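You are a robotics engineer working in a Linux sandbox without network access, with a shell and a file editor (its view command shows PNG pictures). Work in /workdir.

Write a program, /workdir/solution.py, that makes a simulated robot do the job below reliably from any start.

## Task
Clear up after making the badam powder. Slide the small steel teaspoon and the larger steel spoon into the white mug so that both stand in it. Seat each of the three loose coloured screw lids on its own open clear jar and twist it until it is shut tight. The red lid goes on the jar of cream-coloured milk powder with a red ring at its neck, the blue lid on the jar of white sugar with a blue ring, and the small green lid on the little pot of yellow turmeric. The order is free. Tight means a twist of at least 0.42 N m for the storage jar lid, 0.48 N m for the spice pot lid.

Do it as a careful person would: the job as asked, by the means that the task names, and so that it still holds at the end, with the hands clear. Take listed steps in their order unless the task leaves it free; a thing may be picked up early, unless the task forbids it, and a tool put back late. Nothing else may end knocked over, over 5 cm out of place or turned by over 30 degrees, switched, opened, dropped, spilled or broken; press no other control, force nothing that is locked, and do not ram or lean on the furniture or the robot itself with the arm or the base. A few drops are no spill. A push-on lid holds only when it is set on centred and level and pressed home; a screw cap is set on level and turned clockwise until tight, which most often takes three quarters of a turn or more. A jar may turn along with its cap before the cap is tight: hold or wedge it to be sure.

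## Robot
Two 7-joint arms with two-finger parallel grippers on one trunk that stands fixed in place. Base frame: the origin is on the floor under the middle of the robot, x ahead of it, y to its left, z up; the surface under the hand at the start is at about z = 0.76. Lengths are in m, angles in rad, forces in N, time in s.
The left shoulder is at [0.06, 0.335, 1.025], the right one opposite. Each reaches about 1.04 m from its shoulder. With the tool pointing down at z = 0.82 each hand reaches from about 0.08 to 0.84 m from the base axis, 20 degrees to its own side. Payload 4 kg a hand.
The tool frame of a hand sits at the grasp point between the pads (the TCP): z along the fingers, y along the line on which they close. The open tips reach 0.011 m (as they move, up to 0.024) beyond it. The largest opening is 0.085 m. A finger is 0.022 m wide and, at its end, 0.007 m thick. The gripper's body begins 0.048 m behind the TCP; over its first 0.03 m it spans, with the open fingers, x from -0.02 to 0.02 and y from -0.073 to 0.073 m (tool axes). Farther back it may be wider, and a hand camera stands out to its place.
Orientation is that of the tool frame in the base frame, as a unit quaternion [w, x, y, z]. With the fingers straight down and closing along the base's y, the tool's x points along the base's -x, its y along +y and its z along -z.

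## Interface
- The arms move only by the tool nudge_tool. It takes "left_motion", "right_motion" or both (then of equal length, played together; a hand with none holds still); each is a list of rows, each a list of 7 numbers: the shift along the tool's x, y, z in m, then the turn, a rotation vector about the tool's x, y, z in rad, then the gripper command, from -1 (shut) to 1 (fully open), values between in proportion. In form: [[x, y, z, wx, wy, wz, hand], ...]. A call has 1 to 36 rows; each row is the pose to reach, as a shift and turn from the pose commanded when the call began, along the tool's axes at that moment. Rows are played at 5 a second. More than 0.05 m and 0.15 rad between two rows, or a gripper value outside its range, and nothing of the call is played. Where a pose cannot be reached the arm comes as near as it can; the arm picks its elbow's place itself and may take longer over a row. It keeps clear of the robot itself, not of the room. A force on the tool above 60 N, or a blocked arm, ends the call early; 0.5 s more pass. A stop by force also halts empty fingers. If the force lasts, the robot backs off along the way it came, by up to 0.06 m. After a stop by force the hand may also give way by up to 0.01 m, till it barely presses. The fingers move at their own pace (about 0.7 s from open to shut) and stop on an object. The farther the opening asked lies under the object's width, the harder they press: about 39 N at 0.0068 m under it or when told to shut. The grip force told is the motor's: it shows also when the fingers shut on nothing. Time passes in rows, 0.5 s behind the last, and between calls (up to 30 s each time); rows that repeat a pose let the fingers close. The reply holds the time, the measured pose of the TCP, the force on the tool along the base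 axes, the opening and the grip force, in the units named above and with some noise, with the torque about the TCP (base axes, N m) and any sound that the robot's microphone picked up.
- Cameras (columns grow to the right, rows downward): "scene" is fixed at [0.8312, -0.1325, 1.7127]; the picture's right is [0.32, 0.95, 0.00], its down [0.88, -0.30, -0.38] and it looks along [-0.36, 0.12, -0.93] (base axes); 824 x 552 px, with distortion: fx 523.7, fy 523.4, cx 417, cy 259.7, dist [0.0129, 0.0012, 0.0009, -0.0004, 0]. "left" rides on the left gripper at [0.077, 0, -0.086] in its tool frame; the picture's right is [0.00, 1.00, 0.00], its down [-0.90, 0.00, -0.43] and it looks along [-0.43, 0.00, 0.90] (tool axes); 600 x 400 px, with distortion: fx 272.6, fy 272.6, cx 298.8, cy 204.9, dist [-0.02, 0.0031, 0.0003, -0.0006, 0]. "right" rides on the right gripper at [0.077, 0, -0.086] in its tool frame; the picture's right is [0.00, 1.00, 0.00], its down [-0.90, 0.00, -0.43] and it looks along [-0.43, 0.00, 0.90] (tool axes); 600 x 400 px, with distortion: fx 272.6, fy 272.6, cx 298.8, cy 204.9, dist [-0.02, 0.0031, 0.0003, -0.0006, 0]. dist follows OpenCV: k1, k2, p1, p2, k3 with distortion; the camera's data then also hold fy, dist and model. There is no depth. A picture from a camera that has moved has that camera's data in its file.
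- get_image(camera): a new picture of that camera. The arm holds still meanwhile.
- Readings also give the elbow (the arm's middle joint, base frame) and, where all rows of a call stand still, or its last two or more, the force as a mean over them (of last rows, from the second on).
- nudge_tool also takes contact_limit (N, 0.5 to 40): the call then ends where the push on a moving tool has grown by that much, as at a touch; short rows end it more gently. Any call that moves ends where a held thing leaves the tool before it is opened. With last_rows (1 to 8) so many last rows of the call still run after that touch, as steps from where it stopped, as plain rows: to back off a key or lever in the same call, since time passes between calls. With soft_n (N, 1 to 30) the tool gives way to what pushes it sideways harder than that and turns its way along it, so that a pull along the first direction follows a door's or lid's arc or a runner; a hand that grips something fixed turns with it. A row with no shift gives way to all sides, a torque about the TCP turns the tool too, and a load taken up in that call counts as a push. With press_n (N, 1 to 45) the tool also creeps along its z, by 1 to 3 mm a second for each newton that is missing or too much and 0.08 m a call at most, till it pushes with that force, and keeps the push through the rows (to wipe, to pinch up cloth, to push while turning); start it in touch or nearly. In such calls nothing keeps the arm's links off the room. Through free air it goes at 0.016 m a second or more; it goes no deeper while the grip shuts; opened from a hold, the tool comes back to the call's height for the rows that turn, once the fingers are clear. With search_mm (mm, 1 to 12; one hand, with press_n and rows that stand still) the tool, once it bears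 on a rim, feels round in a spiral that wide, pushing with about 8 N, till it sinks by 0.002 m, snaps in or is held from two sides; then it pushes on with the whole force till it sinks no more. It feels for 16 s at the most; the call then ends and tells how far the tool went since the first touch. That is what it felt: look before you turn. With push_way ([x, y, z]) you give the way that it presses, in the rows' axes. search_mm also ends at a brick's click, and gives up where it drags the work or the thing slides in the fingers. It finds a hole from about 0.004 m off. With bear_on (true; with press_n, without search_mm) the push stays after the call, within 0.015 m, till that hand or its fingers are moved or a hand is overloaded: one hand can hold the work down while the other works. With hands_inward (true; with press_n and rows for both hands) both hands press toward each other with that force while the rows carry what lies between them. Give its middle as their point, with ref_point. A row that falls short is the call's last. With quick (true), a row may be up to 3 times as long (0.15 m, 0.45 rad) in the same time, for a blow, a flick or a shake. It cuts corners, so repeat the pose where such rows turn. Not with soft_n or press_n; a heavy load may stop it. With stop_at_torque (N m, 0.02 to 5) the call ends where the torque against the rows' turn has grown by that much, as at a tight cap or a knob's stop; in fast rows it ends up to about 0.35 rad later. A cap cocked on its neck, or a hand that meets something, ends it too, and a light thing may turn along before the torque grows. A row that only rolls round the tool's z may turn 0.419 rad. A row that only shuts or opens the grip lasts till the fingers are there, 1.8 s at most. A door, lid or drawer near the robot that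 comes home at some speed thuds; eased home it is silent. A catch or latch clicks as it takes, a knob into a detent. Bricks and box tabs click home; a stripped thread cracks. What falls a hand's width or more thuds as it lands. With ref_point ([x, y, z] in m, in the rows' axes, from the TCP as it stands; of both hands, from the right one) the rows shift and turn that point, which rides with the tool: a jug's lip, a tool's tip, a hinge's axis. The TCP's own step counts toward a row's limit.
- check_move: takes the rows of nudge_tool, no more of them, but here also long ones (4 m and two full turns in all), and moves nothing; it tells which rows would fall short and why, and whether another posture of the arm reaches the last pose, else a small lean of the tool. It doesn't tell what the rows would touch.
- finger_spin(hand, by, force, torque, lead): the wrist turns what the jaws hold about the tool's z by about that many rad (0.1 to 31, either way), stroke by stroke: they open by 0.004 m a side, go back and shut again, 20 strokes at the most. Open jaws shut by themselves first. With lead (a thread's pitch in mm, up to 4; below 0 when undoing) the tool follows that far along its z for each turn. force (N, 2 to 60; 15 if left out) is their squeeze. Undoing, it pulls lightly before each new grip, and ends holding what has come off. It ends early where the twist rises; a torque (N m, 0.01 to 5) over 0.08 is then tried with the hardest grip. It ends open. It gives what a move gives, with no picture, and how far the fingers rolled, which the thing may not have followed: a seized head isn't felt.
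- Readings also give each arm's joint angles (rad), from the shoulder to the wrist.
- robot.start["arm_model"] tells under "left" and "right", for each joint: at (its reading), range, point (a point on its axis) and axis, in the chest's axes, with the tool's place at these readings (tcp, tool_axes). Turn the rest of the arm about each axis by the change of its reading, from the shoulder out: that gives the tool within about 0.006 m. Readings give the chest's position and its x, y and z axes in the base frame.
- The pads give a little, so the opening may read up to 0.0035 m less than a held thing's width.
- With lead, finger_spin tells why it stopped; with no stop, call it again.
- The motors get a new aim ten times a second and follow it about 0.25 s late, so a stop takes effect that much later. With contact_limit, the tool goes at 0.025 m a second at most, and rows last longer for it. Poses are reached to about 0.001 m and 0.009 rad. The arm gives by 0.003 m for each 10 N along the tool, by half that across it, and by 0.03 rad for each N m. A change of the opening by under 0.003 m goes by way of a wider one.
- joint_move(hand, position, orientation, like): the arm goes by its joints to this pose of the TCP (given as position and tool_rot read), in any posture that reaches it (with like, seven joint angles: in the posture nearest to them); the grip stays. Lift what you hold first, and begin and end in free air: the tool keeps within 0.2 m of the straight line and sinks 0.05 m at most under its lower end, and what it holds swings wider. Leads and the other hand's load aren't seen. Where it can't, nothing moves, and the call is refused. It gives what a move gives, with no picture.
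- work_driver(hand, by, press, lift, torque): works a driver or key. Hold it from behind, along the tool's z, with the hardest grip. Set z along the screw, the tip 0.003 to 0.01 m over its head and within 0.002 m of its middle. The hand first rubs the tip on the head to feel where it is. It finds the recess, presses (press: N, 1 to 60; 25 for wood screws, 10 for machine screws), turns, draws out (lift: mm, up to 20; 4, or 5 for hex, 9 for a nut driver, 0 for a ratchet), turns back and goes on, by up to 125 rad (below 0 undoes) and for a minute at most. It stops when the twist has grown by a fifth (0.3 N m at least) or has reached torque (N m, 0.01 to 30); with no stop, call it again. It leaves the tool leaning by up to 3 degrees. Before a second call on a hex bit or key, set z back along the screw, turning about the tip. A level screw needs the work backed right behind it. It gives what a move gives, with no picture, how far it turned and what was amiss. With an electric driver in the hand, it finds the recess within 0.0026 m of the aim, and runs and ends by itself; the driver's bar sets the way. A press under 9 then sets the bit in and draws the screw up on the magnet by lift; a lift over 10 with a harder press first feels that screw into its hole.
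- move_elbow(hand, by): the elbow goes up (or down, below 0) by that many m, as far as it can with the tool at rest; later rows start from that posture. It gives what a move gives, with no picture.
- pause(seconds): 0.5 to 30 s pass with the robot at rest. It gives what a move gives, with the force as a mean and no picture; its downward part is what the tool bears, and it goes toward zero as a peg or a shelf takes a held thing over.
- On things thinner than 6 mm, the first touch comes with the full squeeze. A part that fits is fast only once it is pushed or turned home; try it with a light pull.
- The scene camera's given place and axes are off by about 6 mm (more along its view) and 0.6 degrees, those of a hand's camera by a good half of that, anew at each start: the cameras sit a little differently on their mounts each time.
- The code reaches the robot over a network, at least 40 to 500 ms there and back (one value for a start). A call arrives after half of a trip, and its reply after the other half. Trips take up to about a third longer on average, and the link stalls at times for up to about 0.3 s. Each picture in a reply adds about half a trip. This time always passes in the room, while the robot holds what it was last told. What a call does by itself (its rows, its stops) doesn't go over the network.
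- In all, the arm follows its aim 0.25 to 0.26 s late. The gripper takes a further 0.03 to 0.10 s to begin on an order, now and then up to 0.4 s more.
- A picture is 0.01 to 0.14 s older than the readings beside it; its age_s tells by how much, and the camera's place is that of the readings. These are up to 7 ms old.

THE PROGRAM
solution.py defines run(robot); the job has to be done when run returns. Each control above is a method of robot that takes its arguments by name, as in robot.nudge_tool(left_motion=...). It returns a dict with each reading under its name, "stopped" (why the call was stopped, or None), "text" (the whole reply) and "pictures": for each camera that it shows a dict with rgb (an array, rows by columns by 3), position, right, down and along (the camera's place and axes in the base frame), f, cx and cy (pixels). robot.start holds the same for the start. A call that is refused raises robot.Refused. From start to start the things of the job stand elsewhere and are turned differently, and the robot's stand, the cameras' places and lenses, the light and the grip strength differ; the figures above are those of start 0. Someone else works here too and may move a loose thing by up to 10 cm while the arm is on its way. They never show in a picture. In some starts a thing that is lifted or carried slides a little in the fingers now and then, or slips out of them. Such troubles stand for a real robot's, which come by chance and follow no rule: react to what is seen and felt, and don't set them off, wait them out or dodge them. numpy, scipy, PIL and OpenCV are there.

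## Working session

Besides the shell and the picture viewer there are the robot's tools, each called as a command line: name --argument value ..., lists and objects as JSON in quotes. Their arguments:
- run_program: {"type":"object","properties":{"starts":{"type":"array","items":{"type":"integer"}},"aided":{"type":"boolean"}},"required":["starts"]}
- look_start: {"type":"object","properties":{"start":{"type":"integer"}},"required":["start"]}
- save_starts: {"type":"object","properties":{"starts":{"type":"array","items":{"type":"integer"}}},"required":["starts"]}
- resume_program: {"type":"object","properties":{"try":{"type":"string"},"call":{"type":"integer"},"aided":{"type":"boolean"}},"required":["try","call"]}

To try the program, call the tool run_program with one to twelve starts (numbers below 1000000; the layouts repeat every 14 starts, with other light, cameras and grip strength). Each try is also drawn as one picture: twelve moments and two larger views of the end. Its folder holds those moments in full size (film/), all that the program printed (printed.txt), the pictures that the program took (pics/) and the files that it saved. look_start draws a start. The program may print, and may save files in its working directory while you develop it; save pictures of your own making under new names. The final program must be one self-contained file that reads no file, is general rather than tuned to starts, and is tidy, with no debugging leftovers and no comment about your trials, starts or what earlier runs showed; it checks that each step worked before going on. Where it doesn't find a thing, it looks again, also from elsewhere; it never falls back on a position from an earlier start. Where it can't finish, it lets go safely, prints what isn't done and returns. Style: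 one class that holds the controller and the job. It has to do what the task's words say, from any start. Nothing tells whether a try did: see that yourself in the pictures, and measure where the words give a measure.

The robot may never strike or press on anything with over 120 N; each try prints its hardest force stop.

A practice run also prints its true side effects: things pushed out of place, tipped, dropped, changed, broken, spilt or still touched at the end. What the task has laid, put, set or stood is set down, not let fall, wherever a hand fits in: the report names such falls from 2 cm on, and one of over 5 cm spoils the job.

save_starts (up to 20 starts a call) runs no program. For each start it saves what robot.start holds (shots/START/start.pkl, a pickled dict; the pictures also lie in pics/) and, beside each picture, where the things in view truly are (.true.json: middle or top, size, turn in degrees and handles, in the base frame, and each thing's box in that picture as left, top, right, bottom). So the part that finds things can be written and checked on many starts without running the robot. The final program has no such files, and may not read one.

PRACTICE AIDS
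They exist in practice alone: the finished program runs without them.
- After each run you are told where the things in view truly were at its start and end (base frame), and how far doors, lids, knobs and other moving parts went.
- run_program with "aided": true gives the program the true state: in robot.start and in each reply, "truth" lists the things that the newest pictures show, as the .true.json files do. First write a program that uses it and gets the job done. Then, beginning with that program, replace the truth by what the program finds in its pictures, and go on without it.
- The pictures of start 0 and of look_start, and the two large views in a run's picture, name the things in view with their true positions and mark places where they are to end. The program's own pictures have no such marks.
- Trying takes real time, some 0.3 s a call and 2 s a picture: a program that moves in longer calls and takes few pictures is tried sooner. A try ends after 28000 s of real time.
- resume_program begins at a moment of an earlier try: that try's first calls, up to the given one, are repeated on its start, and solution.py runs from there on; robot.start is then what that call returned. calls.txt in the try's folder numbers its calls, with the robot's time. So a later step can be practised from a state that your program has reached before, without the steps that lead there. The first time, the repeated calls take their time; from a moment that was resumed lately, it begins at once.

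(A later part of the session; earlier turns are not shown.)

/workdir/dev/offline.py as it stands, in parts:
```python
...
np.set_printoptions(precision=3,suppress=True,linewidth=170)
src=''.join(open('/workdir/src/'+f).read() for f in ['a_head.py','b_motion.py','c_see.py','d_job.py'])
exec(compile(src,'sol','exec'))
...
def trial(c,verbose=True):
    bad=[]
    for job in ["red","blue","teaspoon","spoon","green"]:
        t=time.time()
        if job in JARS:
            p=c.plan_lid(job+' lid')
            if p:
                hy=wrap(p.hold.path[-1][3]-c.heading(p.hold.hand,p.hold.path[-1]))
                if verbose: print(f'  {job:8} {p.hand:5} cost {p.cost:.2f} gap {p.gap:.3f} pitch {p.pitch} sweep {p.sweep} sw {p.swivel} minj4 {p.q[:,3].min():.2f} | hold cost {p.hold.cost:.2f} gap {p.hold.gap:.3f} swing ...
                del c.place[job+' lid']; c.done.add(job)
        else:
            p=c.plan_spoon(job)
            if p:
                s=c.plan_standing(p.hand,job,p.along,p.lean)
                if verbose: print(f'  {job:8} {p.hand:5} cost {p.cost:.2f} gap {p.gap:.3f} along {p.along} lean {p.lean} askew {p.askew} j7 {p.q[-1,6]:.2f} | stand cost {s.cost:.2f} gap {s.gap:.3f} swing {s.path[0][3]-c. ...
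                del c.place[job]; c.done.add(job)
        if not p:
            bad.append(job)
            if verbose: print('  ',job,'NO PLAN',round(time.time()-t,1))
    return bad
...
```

```bash
cd /workdir; sed -i "s/\['a_head.py','b_motion.py'/['a_head.py','a_vision.py','b_motion.py'/; s/del c.place\[job+' lid'\]; c.done.add(job)/del c.place[job+' lid']; c.done.add(job); c.capped.add(job)/" dev/offline.py; time python3 dev/offline.py 0 1 2 3 4 5 6 7 8 9 10 11 12 13 2>&1 | tail -90
```

```text
0 [-0.708 -0.222 -0.064  2.034 -0.18   1.134  0.705]
  red      right cost 0.38 gap 0.028 pitch 0.0 sweep 2.7 sw 0.0 minj4 0.42 | hold cost 1.34 gap 0.011 swing 0.00 pitch 1.47 0.70 sw 0.0 maxj4 2.27 j6 -1.64 t 3.1
  blue     left  cost 0.00 gap 0.037 pitch 0.0 sweep 2.7 sw 0.0 minj4 0.89 | hold cost 0.96 gap 0.011 swing 0.08 pitch 1.47 0.95 sw 0.0 maxj4 2.03 j6 -1.19 t 1.3
  teaspoon left  cost 2.00 gap 0.019 along 0.02 lean -0.2 askew 0.4 j7 -2.43 | stand cost 0.00 gap 0.031 swing 0.00 pitch 0.80 t 0.7
  spoon    left  cost 0.00 gap 0.020 along 0.045 lean 0.0 askew 0.0 j7 -0.61 | stand cost 0.00 gap 0.036 swing 0.00 pitch 0.80 t 0.1
  green    right cost 0.00 gap 0.044 pitch 0.0 sweep 2.7 sw 0.0 minj4 1.10 | hold cost 1.45 gap 0.006 swing 0.00 pitch 1.42 0.95 sw 0.0 maxj4 2.17 j6 -1.32 t 1.4
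1 [-0.709 -0.222 -0.064  2.035 -0.18   1.134  0.705]
  red      left  cost 1.25 gap 0.022 pitch 0.2 sweep 1.8 sw 0.0 minj4 0.57 | hold cost 1.28 gap 0.009 swing 0.08 pitch 1.47 0.95 sw 0.0 maxj4 2.19 j6 -1.35 t 2.1
  blue     left  cost 0.09 gap 0.034 pitch 0.0 sweep 2.7 sw 0.0 minj4 0.60 | hold cost 0.90 gap 0.011 swing -0.08 pitch 1.47 0.95 sw 0.0 maxj4 1.82 j6 -0.99 t 1.0
  teaspoon left  cost 0.61 gap 0.040 along 0.02 lean 0.0 askew 0.0 j7 0.82 | stand cost 0.61 gap 0.020 swing 0.25 pitch 0.80 t 0.3
  spoon    left  cost 0.25 gap 0.040 along 0.045 lean 0.0 askew 0.0 j7 1.52 | stand cost 0.25 gap 0.022 swing 0.25 pitch 0.80 t 0.3
  green    right cost 0.00 gap 0.044 pitch 0.0 sweep 2.7 sw 0.0 minj4 0.73 | hold cost 1.50 gap 0.006 swing 0.00 pitch 1.42 0.95 sw 0.0 maxj4 2.20 j6 -1.35 t 2.3
2 [-0.706 -0.22  -0.065  2.033 -0.18   1.133  0.702]
  red      right cost 0.00 gap 0.037 pitch 0.0 sweep 2.7 sw 0.0 minj4 0.97 | hold cost 1.54 gap 0.011 swing 0.00 pitch 1.47 0.70 sw 0.0 maxj4 2.32 j6 -1.69 t 2.3
  blue     left  cost 0.00 gap 0.037 pitch 0.0 sweep 2.7 sw 0.0 minj4 1.09 | hold cost 1.06 gap 0.011 swing 0.00 pitch 1.47 0.70 sw 0.0 maxj4 2.10 j6 -1.47 t 0.9
  teaspoon left  cost 0.09 gap 0.040 along 0.02 lean 0.0 askew 0.0 j7 2.60 | stand cost 0.09 gap 0.017 swing 0.00 pitch 0.80 t 0.1
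  spoon    left  cost 0.00 gap 0.033 along 0.045 lean 0.0 askew 0.0 j7 0.05 | stand cost 0.00 gap 0.037 swing 0.00 pitch 0.80 t 0.2
  green    right cost 0.00 gap 0.044 pitch 0.0 sweep 2.7 sw 0.0 minj4 0.98 | hold cost 2.59 gap 0.006 swing 0.26 pitch 1.42 0.70 sw -0.5 maxj4 1.74 j6 -0.72 t 1.9
3 [-0.709 -0.232 -0.063  2.04  -0.181  1.138  0.707]
  red      right cost 0.00 gap 0.037 pitch 0.0 sweep 2.7 sw 0.0 minj4 0.82 | hold cost 1.80 gap 0.011 swing 0.00 pitch 1.47 0.70 sw 0.0 maxj4 2.40 j6 -1.79 t 3.0
  blue     left  cost 0.00 gap 0.037 pitch 0.0 sweep 2.7 sw 0.0 minj4 1.15 | hold cost 0.88 gap 0.011 swing 0.00 pitch 1.47 0.95 sw 0.0 maxj4 2.16 j6 -1.36 t 1.6
  teaspoon left  cost 0.09 gap 0.036 along 0.02 lean 0.0 askew 0.0 j7 -1.11 | stand cost 0.09 gap 0.017 swing 0.00 pitch 0.80 t 0.2
  spoon    left  cost 0.38 gap 0.040 along 0.045 lean 0.0 askew 0.0 j7 -1.34 | stand cost 0.00 gap 0.037 swing 0.00 pitch 0.80 t 0.3
  green    right cost 0.00 gap 0.039 pitch 0.0 sweep 2.7 sw 0.0 minj4 1.31 | hold cost 1.73 gap 0.006 swing 0.00 pitch 1.42 0.70 sw 0.0 maxj4 2.19 j6 -1.54 t 2.3
4 [-0.71  -0.227 -0.063  2.038 -0.181  1.136  0.708]
  red      right cost 0.39 gap 0.022 pitch 0.0 sweep 2.7 sw 0.0 minj4 0.42 | hold cost 1.35 gap 0.011 swing 0.00 pitch 1.47 0.70 sw 0.0 maxj4 2.26 j6 -1.64 t 3.4
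  blue     left  cost 0.00 gap 0.037 pitch 0.0 sweep 2.7 sw 0.0 minj4 0.89 | hold cost 0.96 gap 0.010 swing 0.00 pitch 1.47 0.95 sw 0.0 maxj4 2.05 j6 -1.25 t 0.9
  teaspoon left  cost 0.09 gap 0.040 along 0.02 lean 0.0 askew 0.0 j7 0.21 | stand cost 0.09 gap 0.017 swing 0.00 pitch 0.80 t 0.2
  spoon    left  cost 0.02 gap 0.040 along 0.045 lean 0.0 askew 0.0 j7 2.71 | stand cost 0.00 gap 0.035 swing 0.00 pitch 0.80 t 0.1
  green    right cost 0.00 gap 0.028 pitch 0.0 sweep 2.7 sw 0.0 minj4 1.25 | hold cost 1.70 gap 0.006 swing 0.00 pitch 1.42 0.70 sw 0.0 maxj4 2.13 j6 -1.48 t 1.1
5 [-0.71  -0.224 -0.064  2.035 -0.181  1.135  0.706]
  red      right cost 0.38 gap 0.037 pitch 0.0 sweep 2.7 sw 0.0 minj4 0.42 | hold cost 1.35 gap 0.011 swing 0.00 pitch 1.47 0.70 sw 0.0 maxj4 2.27 j6 -1.64 t 2.6
  blue     left  cost 0.00 gap 0.037 pitch 0.0 sweep 2.7 sw 0.0 minj4 0.89 | hold cost 0.96 gap 0.010 swing 0.00 pitch 1.47 0.95 sw 0.0 maxj4 2.05 j6 -1.25 t 0.9
  teaspoon left  cost 0.09 gap 0.030 along 0.02 lean 0.0 askew 0.0 j7 -0.61 | stand cost 0.09 gap 0.017 swing 0.00 pitch 0.80 t 0.2
  spoon    left  cost 1.80 gap 0.020 along 0.045 lean 0.0 askew -0.6 j7 0.38 | stand cost 0.00 gap 0.037 swing 0.00 pitch 0.80 t 0.6
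  green    right cost 0.18 gap 0.044 pitch 0.0 sweep 2.7 sw 0.0 minj4 0.49 | hold cost 1.69 gap 0.006 swing 0.16 pitch 1.42 0.95 sw 0.0 maxj4 1.91 j6 -0.91 t 1.4
6 [-0.71  -0.225 -0.064  2.036 -0.181  1.135  0.707]
  red      right cost 0.00 gap 0.037 pitch 0.0 sweep 2.7 sw 0.0 minj4 0.82 | hold cost 1.80 gap 0.011 swing 0.00 pitch 1.47 0.70 sw 0.0 maxj4 2.40 j6 -1.79 t 2.4
  blue     left  cost 0.00 gap 0.023 pitch 0.0 sweep 2.7 sw 0.0 minj4 1.15 | hold cost 0.88 gap 0.011 swing 0.00 pitch 1.47 0.95 sw 0.0 maxj4 2.17 j6 -1.36 t 1.0
  teaspoon left  cost 0.09 gap 0.040 along 0.02 lean 0.0 askew 0.0 j7 0.35 | stand cost 0.09 gap 0.017 swing 0.00 pitch 0.80 t 0.2
  spoon    left  cost 0.14 gap 0.040 along 0.045 lean 0.0 askew 0.0 j7 1.41 | stand cost 0.00 gap 0.037 swing 0.00 pitch 0.80 t 0.2
  green    right cost 0.00 gap 0.027 pitch 0.0 sweep 2.7 sw 0.0 minj4 1.45 | hold cost 1.78 gap 0.006 swing 0.00 pitch 1.42 0.70 sw 0.0 maxj4 2.21 j6 -1.55 t 1.6
7 [-0.711 -0.227 -0.063  2.037 -0.181  1.136  0.708]
  red      left  cost 0.00 gap 0.037 pitch 0.0 sweep 2.7 sw 0.0 minj4 0.63 | hold cost 1.11 gap 0.011 swing 0.00 pitch 1.47 0.70 sw 0.0 maxj4 2.18 j6 -1.55 t 1.7
  blue     left  cost 0.00 gap 0.037 pitch 0.0 sweep 2.7 sw 0.0 minj4 0.94 | hold cost 0.97 gap 0.010 swing 0.00 pitch 1.47 0.95 sw 0.0 maxj4 1.95 j6 -1.15 t 1.4
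  teaspoon left  cost 0.09 gap 0.040 along 0.02 lean 0.0 askew 0.0 j7 0.69 | stand cost 0.09 gap 0.017 swing 0.00 pitch 0.80 t 0.2
  spoon    left  cost 0.24 gap 0.040 along 0.045 lean 0.0 askew 0.0 j7 2.65 | stand cost 0.00 gap 0.032 swing 0.00 pitch 0.80 t 0.2
  green    right cost 0.00 gap 0.044 pitch 0.0 sweep 2.7 sw 0.0 minj4 0.94 | hold cost 1.59 gap 0.006 swing 0.00 pitch 1.42 0.95 sw 0.0 maxj4 2.23 j6 -1.38 t 2.0
8 [-0.709 -0.224 -0.064  2.035 -0.181  1.134  0.706]
  red      right cost 0.00 gap 0.037 pitch 0.0 sweep 2.7 sw 0.0 minj4 0.82 | hold cost 1.80 gap 0.011 swing 0.00 pitch 1.47 0.70 sw 0.0 maxj4 2.40 j6 -1.79 t 2.4
  blue     left  cost 0.00 gap 0.037 pitch 0.0 sweep 2.7 sw 0.0 minj4 1.15 | hold cost 0.88 gap 0.011 swing 0.00 pitch 1.47 0.95 sw 0.0 maxj4 2.16 j6 -1.36 t 1.0
  teaspoon left  cost 0.36 gap 0.022 along 0.02 lean 0.0 askew 0.0 j7 -0.35 | stand cost 0.36 gap 0.020 swing 0.00 pitch 0.80 t 0.2
  spoon    left  cost 0.73 gap 0.040 along 0.045 lean 0.0 askew 0.0 j7 -2.78 | stand cost 0.00 gap 0.023 swing 0.00 pitch 0.80 t 0.2
  green    right cost 0.00 gap 0.027 pitch 0.0 sweep 2.7 sw 0.0 minj4 1.45 | hold cost 1.76 gap 0.006 swing 0.00 pitch 1.42 0.70 sw 0.0 maxj4 2.20 j6 -1.55 t 1.4
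9 [-0.71  -0.224 -0.064  2.036 -0.181  1.134  0.706]
  red      right cost 0.00 gap 0.037 pitch 0.0 sweep 2.7 sw 0.0 minj4 0.66 | hold cost 1.12 gap 0.011 swing 0.00 pitch 1.47 0.70 sw 0.0 maxj4 2.18 j6 -1.55 t 1.0
  blue     left  cost 0.00 gap 0.037 pitch 0.0 sweep 2.7 sw 0.0 minj4 0.82 | hold cost 0.90 gap 0.012 swing 0.08 pitch 1.47 0.95 sw 0.0 maxj4 2.13 j6 -1.29 t 0.8
  teaspoon left  cost 0.36 gap 0.040 along 0.02 lean 0.0 askew 0.0 j7 -2.39 | stand cost 0.36 gap 0.020 swing 0.00 pitch 0.80 t 0.2
  spoon    right cost 0.36 gap 0.040 along 0.045 lean 0.0 askew 0.0 j7 1.92 | stand cost 0.36 gap 0.020 swing 0.00 pitch 0.80 t 0.3
  green    right cost 0.00 gap 0.044 pitch 0.0 sweep 2.7 sw 0.0 minj4 0.67 | hold cost 1.84 gap 0.006 swing 0.26 pitch 1.42 0.95 sw 0.0 maxj4 1.81 j6 -0.57 t 1.7
10 [-0.71  -0.224 -0.064  2.036 -0.181  1.135  0.707]
  red      left  cost 0.00 gap 0.037 pitch 0.0 sweep 2.7 sw 0.0 minj4 0.63 | hold cost 1.11 gap 0.011 swing 0.00 pitch 1.47 0.70 sw 0.0 maxj4 2.18 j6 -1.55 t 1.3
  blue     left  cost 0.00 gap 0.037 pitch 0.0 sweep 2.7 sw 0.0 minj4 0.94 | hold cost 0.97 gap 0.010 swing 0.00 pitch 1.47 0.95 sw 0.0 maxj4 1.95 j6 -1.15 t 0.9
  teaspoon left  cost 0.33 gap 0.040 along 0.02 lean 0.0 askew 0.0 j7 2.69 | stand cost 0.09 gap 0.017 swing 0.00 pitch 0.80 t 0.2
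  spoon    left  cost 0.00 gap 0.040 along 0.045 lean 0.0 askew 0.0 j7 2.55 | stand cost 0.00 gap 0.032 swing 0.00 pitch 0.80 t 0.2
  green    right cost 0.04 gap 0.044 pitch 0.0 sweep 2.7 sw 0.0 minj4 0.54 | hold cost 1.45 gap 0.006 swing 0.00 pitch 1.42 0.95 sw 0.0 maxj4 2.05 j6 -1.21 t 1.4
11 [-0.71  -0.23  -0.063  2.039 -0.181  1.137  0.708]
  red      left  cost 0.00 gap 0.037 pitch 0.0 sweep 2.7 sw 0.0 minj4 0.79 | hold cost 1.79 gap 0.011 swing 0.00 pitch 1.47 0.70 sw 0.0 maxj4 2.40 j6 -1.79 t 2.6
  blue     left  cost 0.00 gap 0.030 pitch 0.0 sweep 2.7 sw 0.0 minj4 1.15 | hold cost 0.89 gap 0.011 swing 0.00 pitch 1.47 0.95 sw 0.0 maxj4 2.16 j6 -1.36 t 1.2
  teaspoon right cost 0.99 gap 0.040 along 0.02 lean 0.0 askew 0.0 j7 2.58 | stand cost 0.89 gap 0.017 swing 0.80 pitch 0.80 t 0.4
  spoon    right cost 0.64 gap 0.040 along 0.045 lean 0.0 askew 0.0 j7 -0.88 | stand cost 0.64 gap 0.015 swing 0.25 pitch 0.80 t 0.4
  green    right cost 0.00 gap 0.044 pitch 0.0 sweep 2.7 sw 0.0 minj4 0.93 | hold cost 1.69 gap 0.006 swing 0.16 pitch 1.42 0.95 sw 0.0 maxj4 2.07 j6 -1.05 t 1.7
12 [-0.708 -0.221 -0.065  2.034 -0.18   1.133  0.704]
  red      left  cost 1.25 gap 0.018 pitch 0.2 sweep 1.8 sw 0.0 minj4 0.57 | hold cost 1.28 gap 0.009 swing 0.08 pitch 1.47 0.95 sw 0.0 maxj4 2.19 j6 -1.35 t 2.4
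  blue     left  cost 0.00 gap 0.037 pitch 0.0 sweep 2.7 sw 0.0 minj4 0.60 | hold cost 0.91 gap 0.011 swing -0.08 pitch 1.47 0.95 sw 0.0 maxj4 1.82 j6 -0.99 t 1.1
  teaspoon left  cost 0.61 gap 0.040 along 0.02 lean 0.0 askew 0.0 j7 1.02 | stand cost 0.61 gap 0.020 swing -0.25 pitch 0.80 t 0.2
  spoon    left  cost 0.23 gap 0.040 along 0.045 lean 0.0 askew 0.0 j7 2.59 | stand cost 0.13 gap 0.017 swing 0.00 pitch 0.80 t 0.2
  green    right cost 1.67 gap 0.045 pitch 0.2 sweep 1.3 sw 0.0 minj4 0.49 | hold cost 1.45 gap 0.006 swing 0.00 pitch 1.42 0.95 sw 0.0 maxj4 1.89 j6 -1.05 t 2.2
13 [-0.71  -0.226 -0.063  2.036 -0.181  1.136  0.707]
  red      right cost 0.00 gap 0.037 pitch 0.0 sweep 2.7 sw 0.0 minj4 0.65 | hold cost 1.12 gap 0.011 swing 0.00 pitch 1.47 0.70 sw 0.0 maxj4 2.18 j6 -1.55 t 1.1
  blue     left  cost 0.00 gap 0.037 pitch 0.0 sweep 2.7 sw 0.0 minj4 0.82 | hold cost 0.89 gap 0.012 swing 0.08 pitch 1.47 0.95 sw 0.0 maxj4 2.13 j6 -1.29 t 0.8
  teaspoon left  cost 0.35 gap 0.040 along 0.02 lean 0.0 askew 0.0 j7 -2.68 | stand cost 0.09 gap 0.017 swing 0.00 pitch 0.80 t 0.1
  spoon    left  cost 0.00 gap 0.032 along 0.045 lean 0.0 askew 0.0 j7 -0.59 | stand cost 0.00 gap 0.037 swing 0.00 pitch 0.80 t 0.2
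  green    right cost 0.15 gap 0.044 pitch 0.0 sweep 2.7 sw 0.0 minj4 0.50 | hold cost 1.84 gap 0.006 swing 0.26 pitch 1.42 0.95 sw 0.0 maxj4 1.74 j6 -0.52 t 1.7
real	1m18.377s
user	1m10.980s
sys	0m7.223s
```

run_program --starts '[0]' --aided true

```text
start 0: the program ran to its end; ended at 629 s after 309 calls; force stops 0; side effects: none; picture: runs/018_start0/film.png
truly, at the start (base frame, m): teaspoon middle [0.587, -0.018, 0.767], turned -85.0 degrees; mug top [0.878, 0.071, 0.767], turned 170.0 degrees; spoon middle [0.484, 0.117, 0.769], turned -168.0 degrees; storage jar middle [0.67, 0.0, 0.821], turned -90.0 degrees; storage jar middle [0.68, 0.2, 0.821], turned -90.0 degrees; spice pot middle [0.645, -0.185, 0.804], turned 155.0 degrees; storage jar lid middle [0.5, -0.12, 0.767], turned -90.0 degrees; spice pot lid middle [0.55, -0.27, 0.767], turned -90.0 degrees; storage jar lid middle [0.53, 0.3, 0.767], turned -90.0 degrees; big grinder jar lid middle [0.721, -0.346, 0.78], turned -70.0 degrees; mug middle [0.86, 0.074, 0.807], turned 170.0 degrees
truly, at the end (base frame, m): teaspoon middle [0.886, 0.062, 0.825], turned 171.0 degrees; mug top [0.878, 0.071, 0.767], turned 170.0 degrees; spoon middle [0.908, 0.07, 0.845], turned 159.0 degrees; storage jar middle [0.699, -0.002, 0.821], turned -142.0 degrees; storage jar middle [0.684, 0.206, 0.821], turned -85.0 degrees; spice pot middle [0.646, -0.179, 0.804], turned 154.0 degrees
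truly, parts that move: kitchen scale tare button slides from 0 (shut) to 2 (open) mm: -0 at the start, -0 to -0 on the way, -0 at the end; dial turns from 0 (shut) to 355 (open) degrees: 0 at the start, 0 to 0 on the way, 0 at the end; mixer speed dial turns from 0 (shut) to 120 (open) degrees: 0 at the start, 0 to 0 on the way, 0 at the end
Setback: the right hand stopped short: stopped in row 5 (left hand): the held thing left the tool; the commanded pose is now the measured one.
Setback: the left hand stopped short: stopped in row 3 (left hand): the held thing left the tool; the commanded pose is now the measured one.
Setback: the left hand stopped short: stopped in row 5 (right hand): the held thing left the tool; the commanded pose is now the measured one.
Setback: the right hand stopped short: stopped in row 4 (left hand): the held thing left the tool; the commanded pose is now the measured one.
```

```bash
cd /workdir; ls runs/018_start0; cut -c1-260 runs/018_start0/dbg.txt | head -150
```

```text
calls.txt
dbg.txt
film
film.png
log.pkl
pics
printed.txt
solution.py
[1] 6.2 joint l p=[0.3097 0.4524 1.0598] y=0.00 pi=0.25 F=[-0.2, 0.0, 0.2] T=[0.05, -0.01, -0.01] o=0.0851 g=0.0  dq=0.01
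[2] 12.1 joint r p=[ 0.3097 -0.4523  1.0596] y=-0.00 pi=0.25 F=[1.0, 0.3, -0.3] T=[0.01, 0.02, 0.01] o=0.0855 g=0.0  dq=0.01
[3] picture scene
     spot red jar 0.45 err [-13.6   1.1] scores [0.72 1.  ]
     spot blue jar 0.45 err [-13.2   1.7] scores [0.94 1.  ]
     spot green jar 0.45 err [-14.3   0.5] scores [0.94 1.  ]
     spot red lid 0.45 err [-15.9   1.2] scores [1. 1.]
     spot blue lid 0.45 err [-15.6   4.2] scores [1.   0.72]
     spot green lid 0.45 err [-15.4   0.4] scores [1. 1.]
     spot mug 0.45 err [-12.8   0.6] scores [0.96 1.  ]
     spot teaspoon 0.45 err [-15.   2.] a-1 scores [0.54 0.33 0.62]
     spot spoon 0.45 err NONE scores [0.35]
[4] 23.6 joint l p=[0.4497 0.0997 1.0603] y=0.00 pi=0.45 F=[0.4, -0.3, 1.2] T=[0.01, 0.04, 0.01] o=0.0851 g=0.1  dq=0.06
[5] picture left
     spot spoon 0.25 err [-2.  2.] a-0 scores [0.52 0.31 0.54]
[6] 30.1 joint l p=[0.3101 0.453  1.0603] y=0.00 pi=0.25 F=[-0.4, -0.1, 0.9] T=[-0.03, -0.02, 0.0] o=0.0851 g=0.1  dq=0.01
[7] 37.7 joint l p=[0.5417 0.2747 0.9899] y=1.53 pi=-0.00 F=[-0.7, -0.1, 0.1] T=[-0.02, 0.0, 0.0] o=0.0851 g=0.1  dq=0.02
[8] 39.3 nudge l p=[0.5419 0.2757 0.9908] y=1.54 pi=0.00 F=[-0.6, -0.3, -0.2] T=[0.03, 0.02, -0.01] o=0.0851 g=0.0 
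[9] picture left
     spot blue lid 0.13 err [-2.  -1.2] scores [1. 1.]
[10] 41.6 nudge l p=[0.5161 0.3069 0.8497] y=1.54 pi=0.00 F=[-0.6, 0.2, 0.1] T=[-0.01, -0.05, 0.03] o=0.0851 g=0.0 
[11] picture left
     spot blue lid 0.13 err [-0.9 -0.4] scores [1.   0.94]
[12] 45.6 nudge l p=[0.4862 0.2764 0.8491] y=-0.02 pi=0.01 F=[0.0, -0.5, 1.0] T=[0.02, 0.01, 0.0] o=0.0851 g=0.1 
[13] picture left
     spot blue lid 0.13 err [-0.9  0.9] scores [1.   0.95]
[14] 49.5 nudge l p=[0.5156 0.3054 0.8499] y=-1.57 pi=-0.00 F=[0.3, -0.2, 1.3] T=[0.02, 0.01, 0.02] o=0.0851 g=0.0 
[15] picture left
     spot blue lid 0.13 err [0.6 0.8] scores [1.   0.75]
[16] 51.9 nudge l p=[0.544  0.2764 0.9921] y=-1.57 pi=-0.00 F=[0.2, -0.7, 0.2] T=[-0.01, 0.04, -0.03] o=0.0851 g=0.0 
[17] picture left
     spot blue lid 0.13 err [1.5 2. ] scores [1. 1.]
[18] 54.9 joint l p=[0.31   0.4526 1.0596] y=0.00 pi=0.25 F=[-0.8, 0.6, -0.6] T=[-0.01, 0.01, -0.02] o=0.0851 g=0.1  dq=0.01
     mount left [-1.   0.3 -0.3  6.1  9.2  0.5] blue lid [-0.1  0.3]
[19] 58.8 joint r p=[ 0.5228 -0.1284  0.9901] y=2.07 pi=0.00 F=[-0.4, -0.1, 0.0] T=[-0.06, -0.03, 0.02] o=0.0855 g=0.2  dq=0.01
[20] 60.3 nudge r p=[ 0.5231 -0.1305  0.9891] y=2.07 pi=-0.00 F=[0.6, -0.2, 0.0] T=[0.02, 0.06, -0.02] o=0.0855 g=0.2 
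[21] picture right
     spot red lid 0.13 err [4.4 0.1] scores [1. 1.]
[22] 62.7 nudge r p=[ 0.4828 -0.119   0.8499] y=2.07 pi=-0.00 F=[0.3, 0.0, 0.0] T=[-0.03, -0.03, 0.01] o=0.0855 g=0.2 
[23] picture right
     spot red lid 0.13 err [1.7 1.5] scores [1.   0.41]
[24] 66.6 nudge r p=[ 0.4741 -0.1585  0.8503] y=0.52 pi=-0.00 F=[-0.1, 0.1, -0.1] T=[0.04, -0.01, 0.03] o=0.0855 g=0.1 
[25] picture right
     spot red lid 0.13 err [ 0.6 -5.9] scores [1.   0.45]
[26] 70.5 nudge r p=[ 0.4842 -0.1196  0.8498] y=-1.03 pi=0.00 F=[0.0, 0.4, 0.6] T=[-0.01, 0.0, -0.01] o=0.0855 g=0.0 
[27] picture right
     spot red lid 0.13 err [-2.  -0.6] scores [1.   0.42]
[28] 72.9 nudge r p=[ 0.5257 -0.1271  0.9892] y=-1.03 pi=0.00 F=[-0.2, 0.1, 0.6] T=[0.0, -0.02, 0.0] o=0.0855 g=0.1 
[29] picture right
     spot red lid 0.13 err [-2.9 -0.1] scores [1.   0.74]
[30] 78.8 joint r p=[ 0.3094 -0.4526  1.0596] y=0.00 pi=0.25 F=[0.2, -0.8, -0.4] T=[0.0, -0.02, 0.03] o=0.0855 g=0.0  dq=0.01
     mount right [-3.7 -2.3 -7.3 -3.8  1.6 -2.3] red lid [0.2 0.5]
[31] picture scene
     spot blue lid 0.04 err [-14.1   1.8] scores [1.   0.75]
     spot red lid 0.04 err [-15.9   1.1] scores [1. 1.]
     spot mug 0.04 err [0.5 1.5] scores [0.98 1.  ]
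     spot red jar 0.04 err [0.1 0.9] scores [0.72 1.  ]
     spot spoon 0.04 err [-2. -0.] a-0 scores [0.37 0.32 0.38]
     spot blue jar 0.04 err [-0.4  1.3] scores [0.94 1.  ]
     spot teaspoon 0.04 err [0. 2.] a-1 scores [0.56 0.35 0.62]
     spot green lid 0.04 err [1.  0.5] scores [1. 1.]
     spot green jar 0.04 err [0.5 0.5] scores [0.94 1.  ]
=== jar red
[32] 86.1 joint r p=[ 0.5005 -0.1193  0.9896] y=1.85 pi=0.00 F=[-0.2, 0.7, -0.7] T=[0.01, 0.0, 0.01] o=0.0855 g=0.1  dq=0.04 | red lid [0.5, -0.12, 0.767] y-90.0 t0 | red jar [0.67, 0.0, 0.821] y-90.0 t0
[33] 87.5 nudge r p=[ 0.499  -0.1194  0.905 ] y=1.86 pi=0.00 F=[0.0, -0.5, -0.4] T=[0.03, 0.01, -0.03] o=0.0855 g=0.0  | red lid [0.5, -0.12, 0.767] y-90.0 t0 | red jar [0.67, 0.0, 0.821] y-90.0 t0
[34] picture right
     spot red lid 0.13 err [0.  0.2] scores [1. 1.]
[35] 89.2 nudge r p=[ 0.5005 -0.1201  0.8223] y=1.86 pi=0.00 F=[-0.7, -0.9, 0.6] T=[0.04, -0.01, 0.0] o=0.0855 g=0.1  | red lid [0.5, -0.12, 0.767] y-90.0 t0 | red jar [0.67, 0.0, 0.821] y-90.0 t0
[36] picture right
     spot red lid 0.13 err [-0.2  0.3] scores [1. 1.]
     plan {'cost': np.float64(0.397), 'yaw': np.float64(1.854), 'pitch': np.float64(0.0), 'sweep': np.float64(2.7), 'gap': np.float64(0.028)} right
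[37] 90.8 nudge r p=[ 0.499  -0.1187  0.796 ] y=1.86 pi=0.00 F=[0.5, -0.3, 0.2] T=[-0.01, 0.0, 0.02] o=0.0855 g=0.0  | red lid [0.5, -0.12, 0.767] y-90.0 t0 | red jar [0.67, 0.0, 0.821] y-90.0 t0
[38] 92.0 nudge r p=[ 0.4993 -0.1209  0.7938] y=1.86 pi=0.00 F=[0.1, 0.2, 0.4] T=[-0.02, 0.0, 0.03] o=0.0855 g=0.0  | red lid [0.5, -0.12, 0.767] y-90.0 t0 | red jar [0.67, 0.0, 0.821] y-90.0 t0
[39] 93.3 nudge r p=[ 0.4993 -0.1216  0.7728] y=1.86 pi=0.00 F=[0.3, -0.3, 0.1] T=[-0.01, -0.02, 0.05] o=0.0855 g=0.1 {'contact_limit': 3} | red lid [0.5, -0.12, 0.767] y-90.0 t0 | red jar [0.67, 0.0, 0.821] y-90.0 t0
[40] 94.8 nudge r p=[ 0.4993 -0.1216  0.7731] y=1.86 pi=0.00 F=[-0.7, -0.6, 0.8] T=[0.01, -0.01, -0.02] o=0.081 g=38.1  | red lid [0.499, -0.12, 0.768] y-90.0 t0 | red jar [0.67, 0.0, 0.821] y-90.0 t0
[41] 96.8 nudge r p=[ 0.5008 -0.1196  0.9218] y=1.86 pi=0.00 F=[-0.4, -0.6, 0.5] T=[0.0, -0.03, -0.01] o=0.081 g=39.0  | red lid [0.5, -0.118, 0.916] y-90.0 t0 in[ 2. -0.  6.] | red jar [0.67, 0.0, 0.821] y-90.0 t0
[42] 97.6 nudge r p=[ 0.5009 -0.1196  0.9219] y=1.86 pi=0.00 F=[-0.4, -0.3, 0.2] T=[0.02, 0.0, -0.02] o=0.081 g=38.4  | red lid [0.5, -0.118, 0.916] y-90.0 t0 in[ 2. -0.  6.] | red jar [0.67, 0.0, 0.821] y-90.0 t0
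[43] 100.2 nudge r p=[ 0.6905 -0.0721  0.9219] y=1.86 pi=0.00 F=[-0.2, 0.1, 0.4] T=[-0.02, -0.01, 0.0] o=0.081 g=38.3  | red lid [0.69, -0.071, 0.916] y-90.0 t0 in[ 1. -0.  6.] | red jar [0.67, 0.0, 0.821] y-90.0 t0
[44] picture right
     spot red jar 0.13 err [-0.4  0. ] scores [0.63 0.78]
[45] picture right
     held [ 1.3 -0.2 -0.9] 0.008 [0.98] top [ 0.69   -0.0709  0.9228] err [-0.   0.1 -0.7]
[46] 102.1 nudge r p=[ 0.6723 -0.0129  0.9118] y=1.85 pi=0.23 F=[0.1, -0.5, -0.7] T=[0.01, -0.02, 0.0] o=0.081 g=38.8  | red lid [0.672, -0.011, 0.906] y-91.0 t13 in[1. 0. 6.] | red jar [0.67, 0.0, 0.821] y-90.0 t0
[47] 103.2 nudge r p=[ 0.6728 -0.0097  0.9153] y=1.86 pi=0.22 F=[0.3, -0.5, -0.1] T=[0.0, -0.02, 0.01] o=0.081 g=38.5  | red lid [0.672, -0.007, 0.91] y-91.0 t13 in[ 2. -0.  6.] | red jar [0.67, 0.0, 0.821] y-90.0 t0
[48] 107.6 nudge r p=[0.6695 0.0044 0.8946] y=1.86 pi=0.01 F=[-0.4, -0.9, 0.1] T=[0.01, 0.01, -0.01] o=0.081 g=38.6  | red lid [0.669, 0.006, 0.889] y-90.0 t0 in[ 2. -0.  6.] | red jar [0.669, 0.005, 0.821] y-90.0 t0
[49] 108.8 nudge r p=[0.6693 0.0041 0.8878] y=1.86 pi=0.01 F=[-0.1, 0.4, 0.5] T=[0.02, -0.04, 0.01] o=0.081 g=38.9 {'contact_limit': 3} | red lid [0.669, 0.006, 0.882] y-90.0 t0 in[2. 0. 6.] | red jar [0.669, 0.006, 0.822] y-90.0 t0 stop
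[50] picture right
     held [ 3.5  0.2 -0.9] 0.055 [0.98] top [0.6685 0.0075 0.8887] err [-0.5  1.5 -0.8]
[51] 110.2 nudge r p=[0.6692 0.0043 0.8877] y=1.86 pi=0.01 F=[-1.7, -0.2, 5.9] T=[-0.08, 0.02, -0.01] o=0.081 g=38.7 {'press_n': 6} | red lid [0.669, 0.006, 0.882] y-90.0 t0 in[2. 0. 6.] | red jar [0.669, 0.006, 0.821] y-91.0 t0
[52] 113.9 joint l p=[0.5227 0.1444 0.9902] y=-0.76 pi=0.70 F=[-0.4, 0.2, -0.3] T=[0.01, 0.01, -0.02] o=0.0851 g=0.0  dq=0.01 | red lid [0.669, 0.006, 0.882] y-90.0 t0 | red jar [0.669, 0.006, 0.821] y-91.0 t0
[53] 116.1 nudge l p=[0.613  0.0587 0.8481] y=-0.75 pi=1.24 F=[-0.1, 0.3, 0.3] T=[0.02, -0.06, 0.02] o=0.0851 g=0.0  | red lid [0.669, 0.006, 0.882] y-90.0 t0 | red jar [0.669, 0.006, 0.821] y-91.0 t0
[54] 117.5 nudge l p=[0.6341 0.039  0.8361] y=-0.75 pi=1.47 F=[-0.3, 0.3, 0.5] T=[-0.01, 0.02, 0.02] o=0.0851 g=0.1  | red lid [0.669, 0.006, 0.882] y-90.0 t0 | red jar [0.669, 0.006, 0.821] y-91.0 t0
[55] 118.7 nudge l p=[0.6358 0.0383 0.8351] y=-0.75 pi=1.47 F=[0.1, 0.4, 0.2] T=[0.01, -0.04, 0.0] o=0.0851 g=0.1  | red lid [0.669, 0.006, 0.882] y-90.0 t0 | red jar [0.669, 0.006, 0.821] y-91.0 t0
[56] 120.7 nudge l p=[0.6549 0.0191 0.8361] y=-0.75 pi=1.47 F=[0.2, -1.1, 0.1] T=[0.03, 0.07, 0.05] o=0.0858 g=0.2 {'contact_limit': 4} | red lid [0.671, 0.004, 0.882] y-90.0 t0 | red jar [0.671, 0.004, 0.822] y-91.0 t0 stop
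[57] 122.0 nudge l p=[0.655  0.0198 0.8362] y=-0.75 pi=1.48 F=[-3.2, 1.6, 1.9] T=[-0.02, -0.02, -0.01] o=0.0837 g=34.8  | red lid [0.673, 0.003, 0.882] y-91.0 t0 | red jar [0.673, 0.003, 0.822] y-94.0 t0
[58] 128.0 nudge r p=[0.672  0.0041 0.8862] y=-0.85 pi=0.02 F=[4.8, -4.6, 4.1] T=[-0.09, 0.0, 0.07] o=0.081 g=38.7 {'stop_at_torque': 0.2, 'press_n': 5} | red lid [0.673, 0.003, 0.881] y115.0 t0 | red jar [0.674, 0.003, 0.822] y-95.0 t0
[59] 129.6 nudge r p=[0.6678 0.009  0.8815] y=-0.85 pi=0.00 F=[1.1, 0.4, 1.0] T=[0.0, 0.0, 0.0] o=0.0852 g=0.1  | red lid [0.676, 0.002, 0.88] y115.0 t0 | red jar [0.676, 0.002, 0.822] y-95.0 t0
[60] 130.7 nudge r p=[0.6682 0.0083 0.9092] y=-0.85 pi=0.00 F=[-0.8, 1.1, 0.0] T=[-0.02, 0.01, -0.01] o=0.0852 g=0.0  | red lid [0.676, 0.002, 0.88] y115.0 t0 | red jar [0.676, 0.002, 0.822] y-95.0 t0
[61] 136.7 nudge r p=[0.6637 0.0165 0.9097] y=1.85 pi=0.02 F=[0.5, -0.2, -0.2] T=[-0.02, -0.02, 0.0] o=0.0852 g=0.0  | red lid [0.676, 0.002, 0.88] y115.0 t0 | red jar [0.676, 0.002, 0.822] y-95.0 t0
[62] picture right
     spot red jar 0.13 err [-0.5  0.5] scores [1.   0.82]
[63] 138.0 nudge r p=[0.6727 0.0068 0.9028] y=1.85 pi=0.01 F=[-0.3, 0.5, -0.9] T=[0.01, 0.0, -0.01] o=0.0852 g=0.2  | red lid [0.676, 0.002, 0.88] y115.0 t0 | red jar [0.676, 0.002, 0.822] y-95.0 t0
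[64] 139.2 nudge r p=[0.6743 0.0031 0.9071] y=1.86 pi=0.00 F=[-0.7, -0.3, 0.6] T=[-0.04, 0.03, -0.02] o=0.0852 g=0.2  | red lid [0.676, 0.002, 0.88] y115.0 t0 | red jar [0.676, 0.002, 0.822] y-95.0 t0
[65] 140.6 nudge r p=[0.6757 0.0031 0.8853] y=1.86 pi=0.00 F=[-0.5, 0.7, -0.4] T=[0.01, -0.03, 0.01] o=0.0852 g=0.1 {'contact_limit': 3} | red lid [0.676, 0.002, 0.88] y115.0 t0 | red jar [0.676, 0.002, 0.822] y-95.0 t0
[66] 142.2 nudge r p=[0.6757 0.0031 0.8858] y=1.86 pi=0.00 F=[0.0, -0.5, -0.5] T=[-0.04, 0.0, -0.02] o=0.0812 g=38.5  | red lid [0.676, 0.002, 0.88] y115.0 t0 | red jar [0.676, 0.002, 0.822] y-95.0 t0
[67] 146.6 nudge r p=[0.6773 0.0019 0.885 ] y=0.13 pi=0.00 F=[1.5, 1.1, 0.2] T=[0.09, 0.02, -0.24] o=0.0812 g=39.3 {'stop_at_torque': 0.2, 'press_n': 5} | red lid [0.676, 0.002, 0.879] y16.0 t0 | red jar [0.676, 0.002, 0.822] y-97.0 t0 stop
[68] 148.2 nudge r p=[ 0.6776 -0.      0.885 ] y=0.02 pi=0.00 F=[2.6, -2.2, 0.0] T=[-0.07, -0.02, 0.24] o=0.0812 g=38.2  | red lid [0.677, 0.0, 0.879] y10.0 t0 | red jar [0.677, 0.0, 0.822] y-102.0 t0
[69] 149.8 nudge r p=[ 0.6786 -0.001   0.8852] y=-0.10 pi=0.01 F=[3.2, -2.3, 0.2] T=[-0.05, -0.08, 0.3] o=0.0812 g=38.4  | red lid [0.678, -0.001, 0.88] y3.0 t1 | red jar [0.678, -0.002, 0.822] y-107.0 t1
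[70] 151.3 nudge r p=[ 0.6787 -0.0006  0.8852] y=-0.21 pi=0.01 F=[-0.4, 0.1, -0.7] T=[0.02, -0.03, -0.01] o=0.0812 g=38.3  | red lid [0.678, 0.0, 0.88] y-4.0 t1 | red jar [0.678, -0.001, 0.822] y-111.0 t1 STOP stopped in row 5 (left hand): the held thing left 
PRINT Setback: the right hand stopped short: stopped in row 5 (left hand): the held thing left the tool; the commanded pose is now the measured one.
[71] 152.5 nudge r p=[ 0.6788 -0.0007  0.8852] y=-0.21 pi=0.00 F=[0.3, -0.2, 0.4] T=[0.0, 0.01, 0.01] o=0.0855 g=0.1  | red lid [0.679, -0.002, 0.879] y-4.0 t0 | red jar [0.679, -0.002, 0.821] y-112.0 t0
[72] 155.8 nudge l p=[0.5229 0.1491 0.9894] y=-0.76 pi=0.71 F=[-0.5, 0.5, -0.6] T=[0.01, -0.01, -0.02] o=0.0776 g=0.0  | red lid [0.679, -0.002, 0.879] y-4.0 t0 | red jar [0.679, -0.002, 0.821] y-112.0 t0
[73] 159.1 joint l p=[0.3096 0.4529 1.0596] y=-0.00 pi=0.26 F=[0.3, 0.0, 0.2] T=[0.01, 0.03, -0.01] o=0.0776 g=0.0  dq=0.01 | red lid [0.679, -0.002, 0.879] y-4.0 t0 | red jar [0.679, -0.002, 0.821] y-112.0 t0
[74] 160.1 nudge r p=[ 0.6783 -0.0004  0.9101] y=-0.21 pi=0.01 F=[0.6, 0.5, -0.5] T=[-0.01, 0.0, -0.01] o=0.0855 g=0.1  | red lid [0.679, -0.002, 0.879] y-4.0 t0 | red jar [0.679, -0.002, 0.821] y-112.0 t0
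[75] 161.6 nudge r p=[ 0.644  -0.0185  0.9915] y=-0.21 pi=0.01 F=[0.3, 0.2, 0.2] T=[-0.01, 0.0, 0.04] o=0.0855 g=0.1  | red lid [0.679, -0.002, 0.879] y-4.0 t0 | red jar [0.679, -0.002, 0.821] y-112.0 t0
[76] 166.3 joint r p=[ 0.3099 -0.4529  1.0598] y=-0.00 pi=0.25 F=[-0.1, 0.0, 0.5] T=[-0.06, 0.01, 0.0] o=0.0855 g=0.1  dq=0.00 | red lid [0.679, -0.002, 0.879] y-4.0 t0 | red jar [0.679, -0.002, 0.821] y-112.0 t0
[77] picture scene
     spot red jar 0.13 err [-0.2  1.5] scores [1. 1.]
     spot blue jar 0.13 err [-0.4  1.3] scores [0.8 1. ]
     spot green jar 0.13 err [0.5 0.5] scores [1. 1.]
     spot blue lid 0.13 err [-1.6  2.8] scores [1.   0.71]
     spot green lid 0.13 err [0.6 0.3] scores [1. 1.]
     spot mug 0.13 err [0.5 1.5] scores [1. 1.]
     spot teaspoon 0.13 err [0. 2.] a-1 scores [0.56 0.35 0.62]
     spot spoon 0.13 err NONE scores [0.37]
=== jar blue
[78] 175.3 joint l p=[0.5301 0.3003 0.9904] y=1.13 pi=0.00 F=[-0.1, -0.7, 0.8] T=[0.02, -0.03, -0.01] o=0.0776 g=0.0  dq=0.02 | blue lid [0.53, 0.3, 0.767] y-90.0 t0 | blue jar [0.68, 0.2, 0.821] y-90.0 t0
[79] 176.7 nudge l p=[0.5306 0.2998 0.9034] y=1.14 pi=-0.01 F=[-0.8, 0.5, -0.6] T=[0.01, -0.02, 0.03] o=0.085 g=0.0  | blue lid [0.53, 0.3, 0.767] y-90.0 t0 | blue jar [0.68, 0.2, 0.821] y-90.0 t0
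[80] picture left
     spot blue lid 0.13 err [0.3 0.4] scores [1.   0.92]
[81] 178.4 nudge l p=[0.5281 0.299  0.8164] y=1.14 pi=-0.01 F=[-0.7, -0.3, 0.2] T=[0.02, 0.02, 0.0] o=0.085 g=0.1  | blue lid [0.53, 0.3, 0.767] y-90.0 t0 | blue jar [0.68, 0.2, 0.821] y-90.0 t0
[82] picture left
     spot blue lid 0.13 err [0.1 0.9] scores [1.   0.68]
     plan {'cost': np.float64(0.0), 'yaw': np.float64(1.137), 'pitch': np.float64(0.0), 'sweep': np.float64(2.7), 'gap': np.float64(0.037)} left
[83] 179.9 nudge l p=[0.5301 0.3002 0.7933] y=1.14 pi=-0.01 F=[0.6, 1.0, -0.3] T=[0.02, 0.01, -0.01] o=0.085 g=0.1  | blue lid [0.53, 0.3, 0.767] y-90.0 t0 | blue jar [0.68, 0.2, 0.821] y-90.0 t0
[84] 181.3 nudge l p=[0.5294 0.3003 0.7738] y=1.14 pi=-0.01 F=[-0.2, -0.5, -1.4] T=[-0.04, 0.02, -0.01] o=0.085 g=0.1 {'contact_limit': 3} | blue lid [0.53, 0.3, 0.767] y-90.0 t0 | blue jar [0.68, 0.2, 0.821] y-90.0 t0
[85] 182.8 nudge l p=[0.5295 0.3003 0.774 ] y=1.14 pi=-0.01 F=[-0.9, 0.0, 2.3] T=[0.08, 0.03, 0.0] o=0.0796 g=38.7  | blue lid [0.529, 0.3, 0.767] y-90.0 t0 | blue jar [0.68, 0.2, 0.821] y-90.0 t0
[86] 184.8 nudge l p=[0.5284 0.3002 0.9222] y=1.14 pi=-0.01 F=[0.5, -0.9, -0.3] T=[-0.03, -0.01, -0.01] o=0.0796 g=38.3  | blue lid [0.528, 0.3, 0.916] y-90.0 t0 in[-0. -0.  6.] | blue jar [0.68, 0.2, 0.821] y-90.0 t0
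[87] 185.6 nudge l p=[0.5286 0.3002 0.9221] y=1.14 pi=-0.01 F=[0.5, 0.3, -0.6] T=[0.02, 0.0, 0.0] o=0.0796 g=38.6  | blue lid [0.528, 0.3, 0.916] y-90.0 t0 in[-0. -0.  6.] | blue jar [0.68, 0.2, 0.821] y-90.0 t0
[88] 188.2 nudge l p=[0.6474 0.1333 0.9208] y=1.14 pi=-0.00 F=[0.5, -0.6, -0.4] T=[0.01, -0.02, -0.03] o=0.0796 g=38.6  | blue lid [0.647, 0.133, 0.914] y-90.0 t0 in[-0. -0.  7.] | blue jar [0.68, 0.2, 0.821] y-90.0 t0
[89] picture left
     spot blue jar 0.13 err [-0.9 -0. ] scores [0.72 0.78]
[90] picture left
     held [-1.7 -0.3  1.6] 0.008 [0.92] top [0.6464 0.1319 0.9192] err [-0.6 -1.1 -2.3]
[91] 190.0 nudge l p=[0.6775 0.1927 0.9182] y=1.14 pi=0.23 F=[0.3, 0.5, -0.5] T=[0.02, 0.02, 0.0] o=0.0796 g=38.5  | blue lid [0.678, 0.194, 0.912] y-89.0 t13 in[-0. -0.  6.] | blue jar [0.68, 0.2, 0.821] y-90.0 t0
[92] 194.4 nudge l p=[0.6807 0.205  0.8957] y=1.14 pi=0.01 F=[-0.6, -0.2, 0.3] T=[0.03, 0.0, -0.01] o=0.0796 g=38.8  | blue lid [0.681, 0.205, 0.889] y-90.0 t1 in[0. 0. 7.] | blue jar [0.681, 0.203, 0.821] y-90.0 t0
[93] 195.7 nudge l p=[0.6813 0.2047 0.8886] y=1.14 pi=0.00 F=[-0.7, -0.2, 1.9] T=[-0.07, 0.08, 0.01] o=0.0796 g=37.5 {'contact_limit': 3} | blue lid [0.681, 0.205, 0.882] y-90.0 t0 in[ 0. -0.  7.] | blue jar [0.681, 0.205, 0.822] y-90.0 t0 stop
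[94] picture left
     held [ 0.9 -0.6  1.6] 0.058 [0.98] top [0.6812 0.2058 0.887 ] err [ 0.2  0.8 -2.5]
[95] 197.2 nudge l p=[0.6817 0.2049 0.8885] y=1.14 pi=0.00 F=[-0.4, 0.8, 7.3] T=[-0.1, 0.31, 0.01] o=0.0796 g=38.3 {'press_n': 6} | blue lid [0.682, 0.205, 0.882] y-90.0 t0 in[0. 0. 6.] | blue jar [0.682, 0.205, 0.822] y-90.0 t0
```

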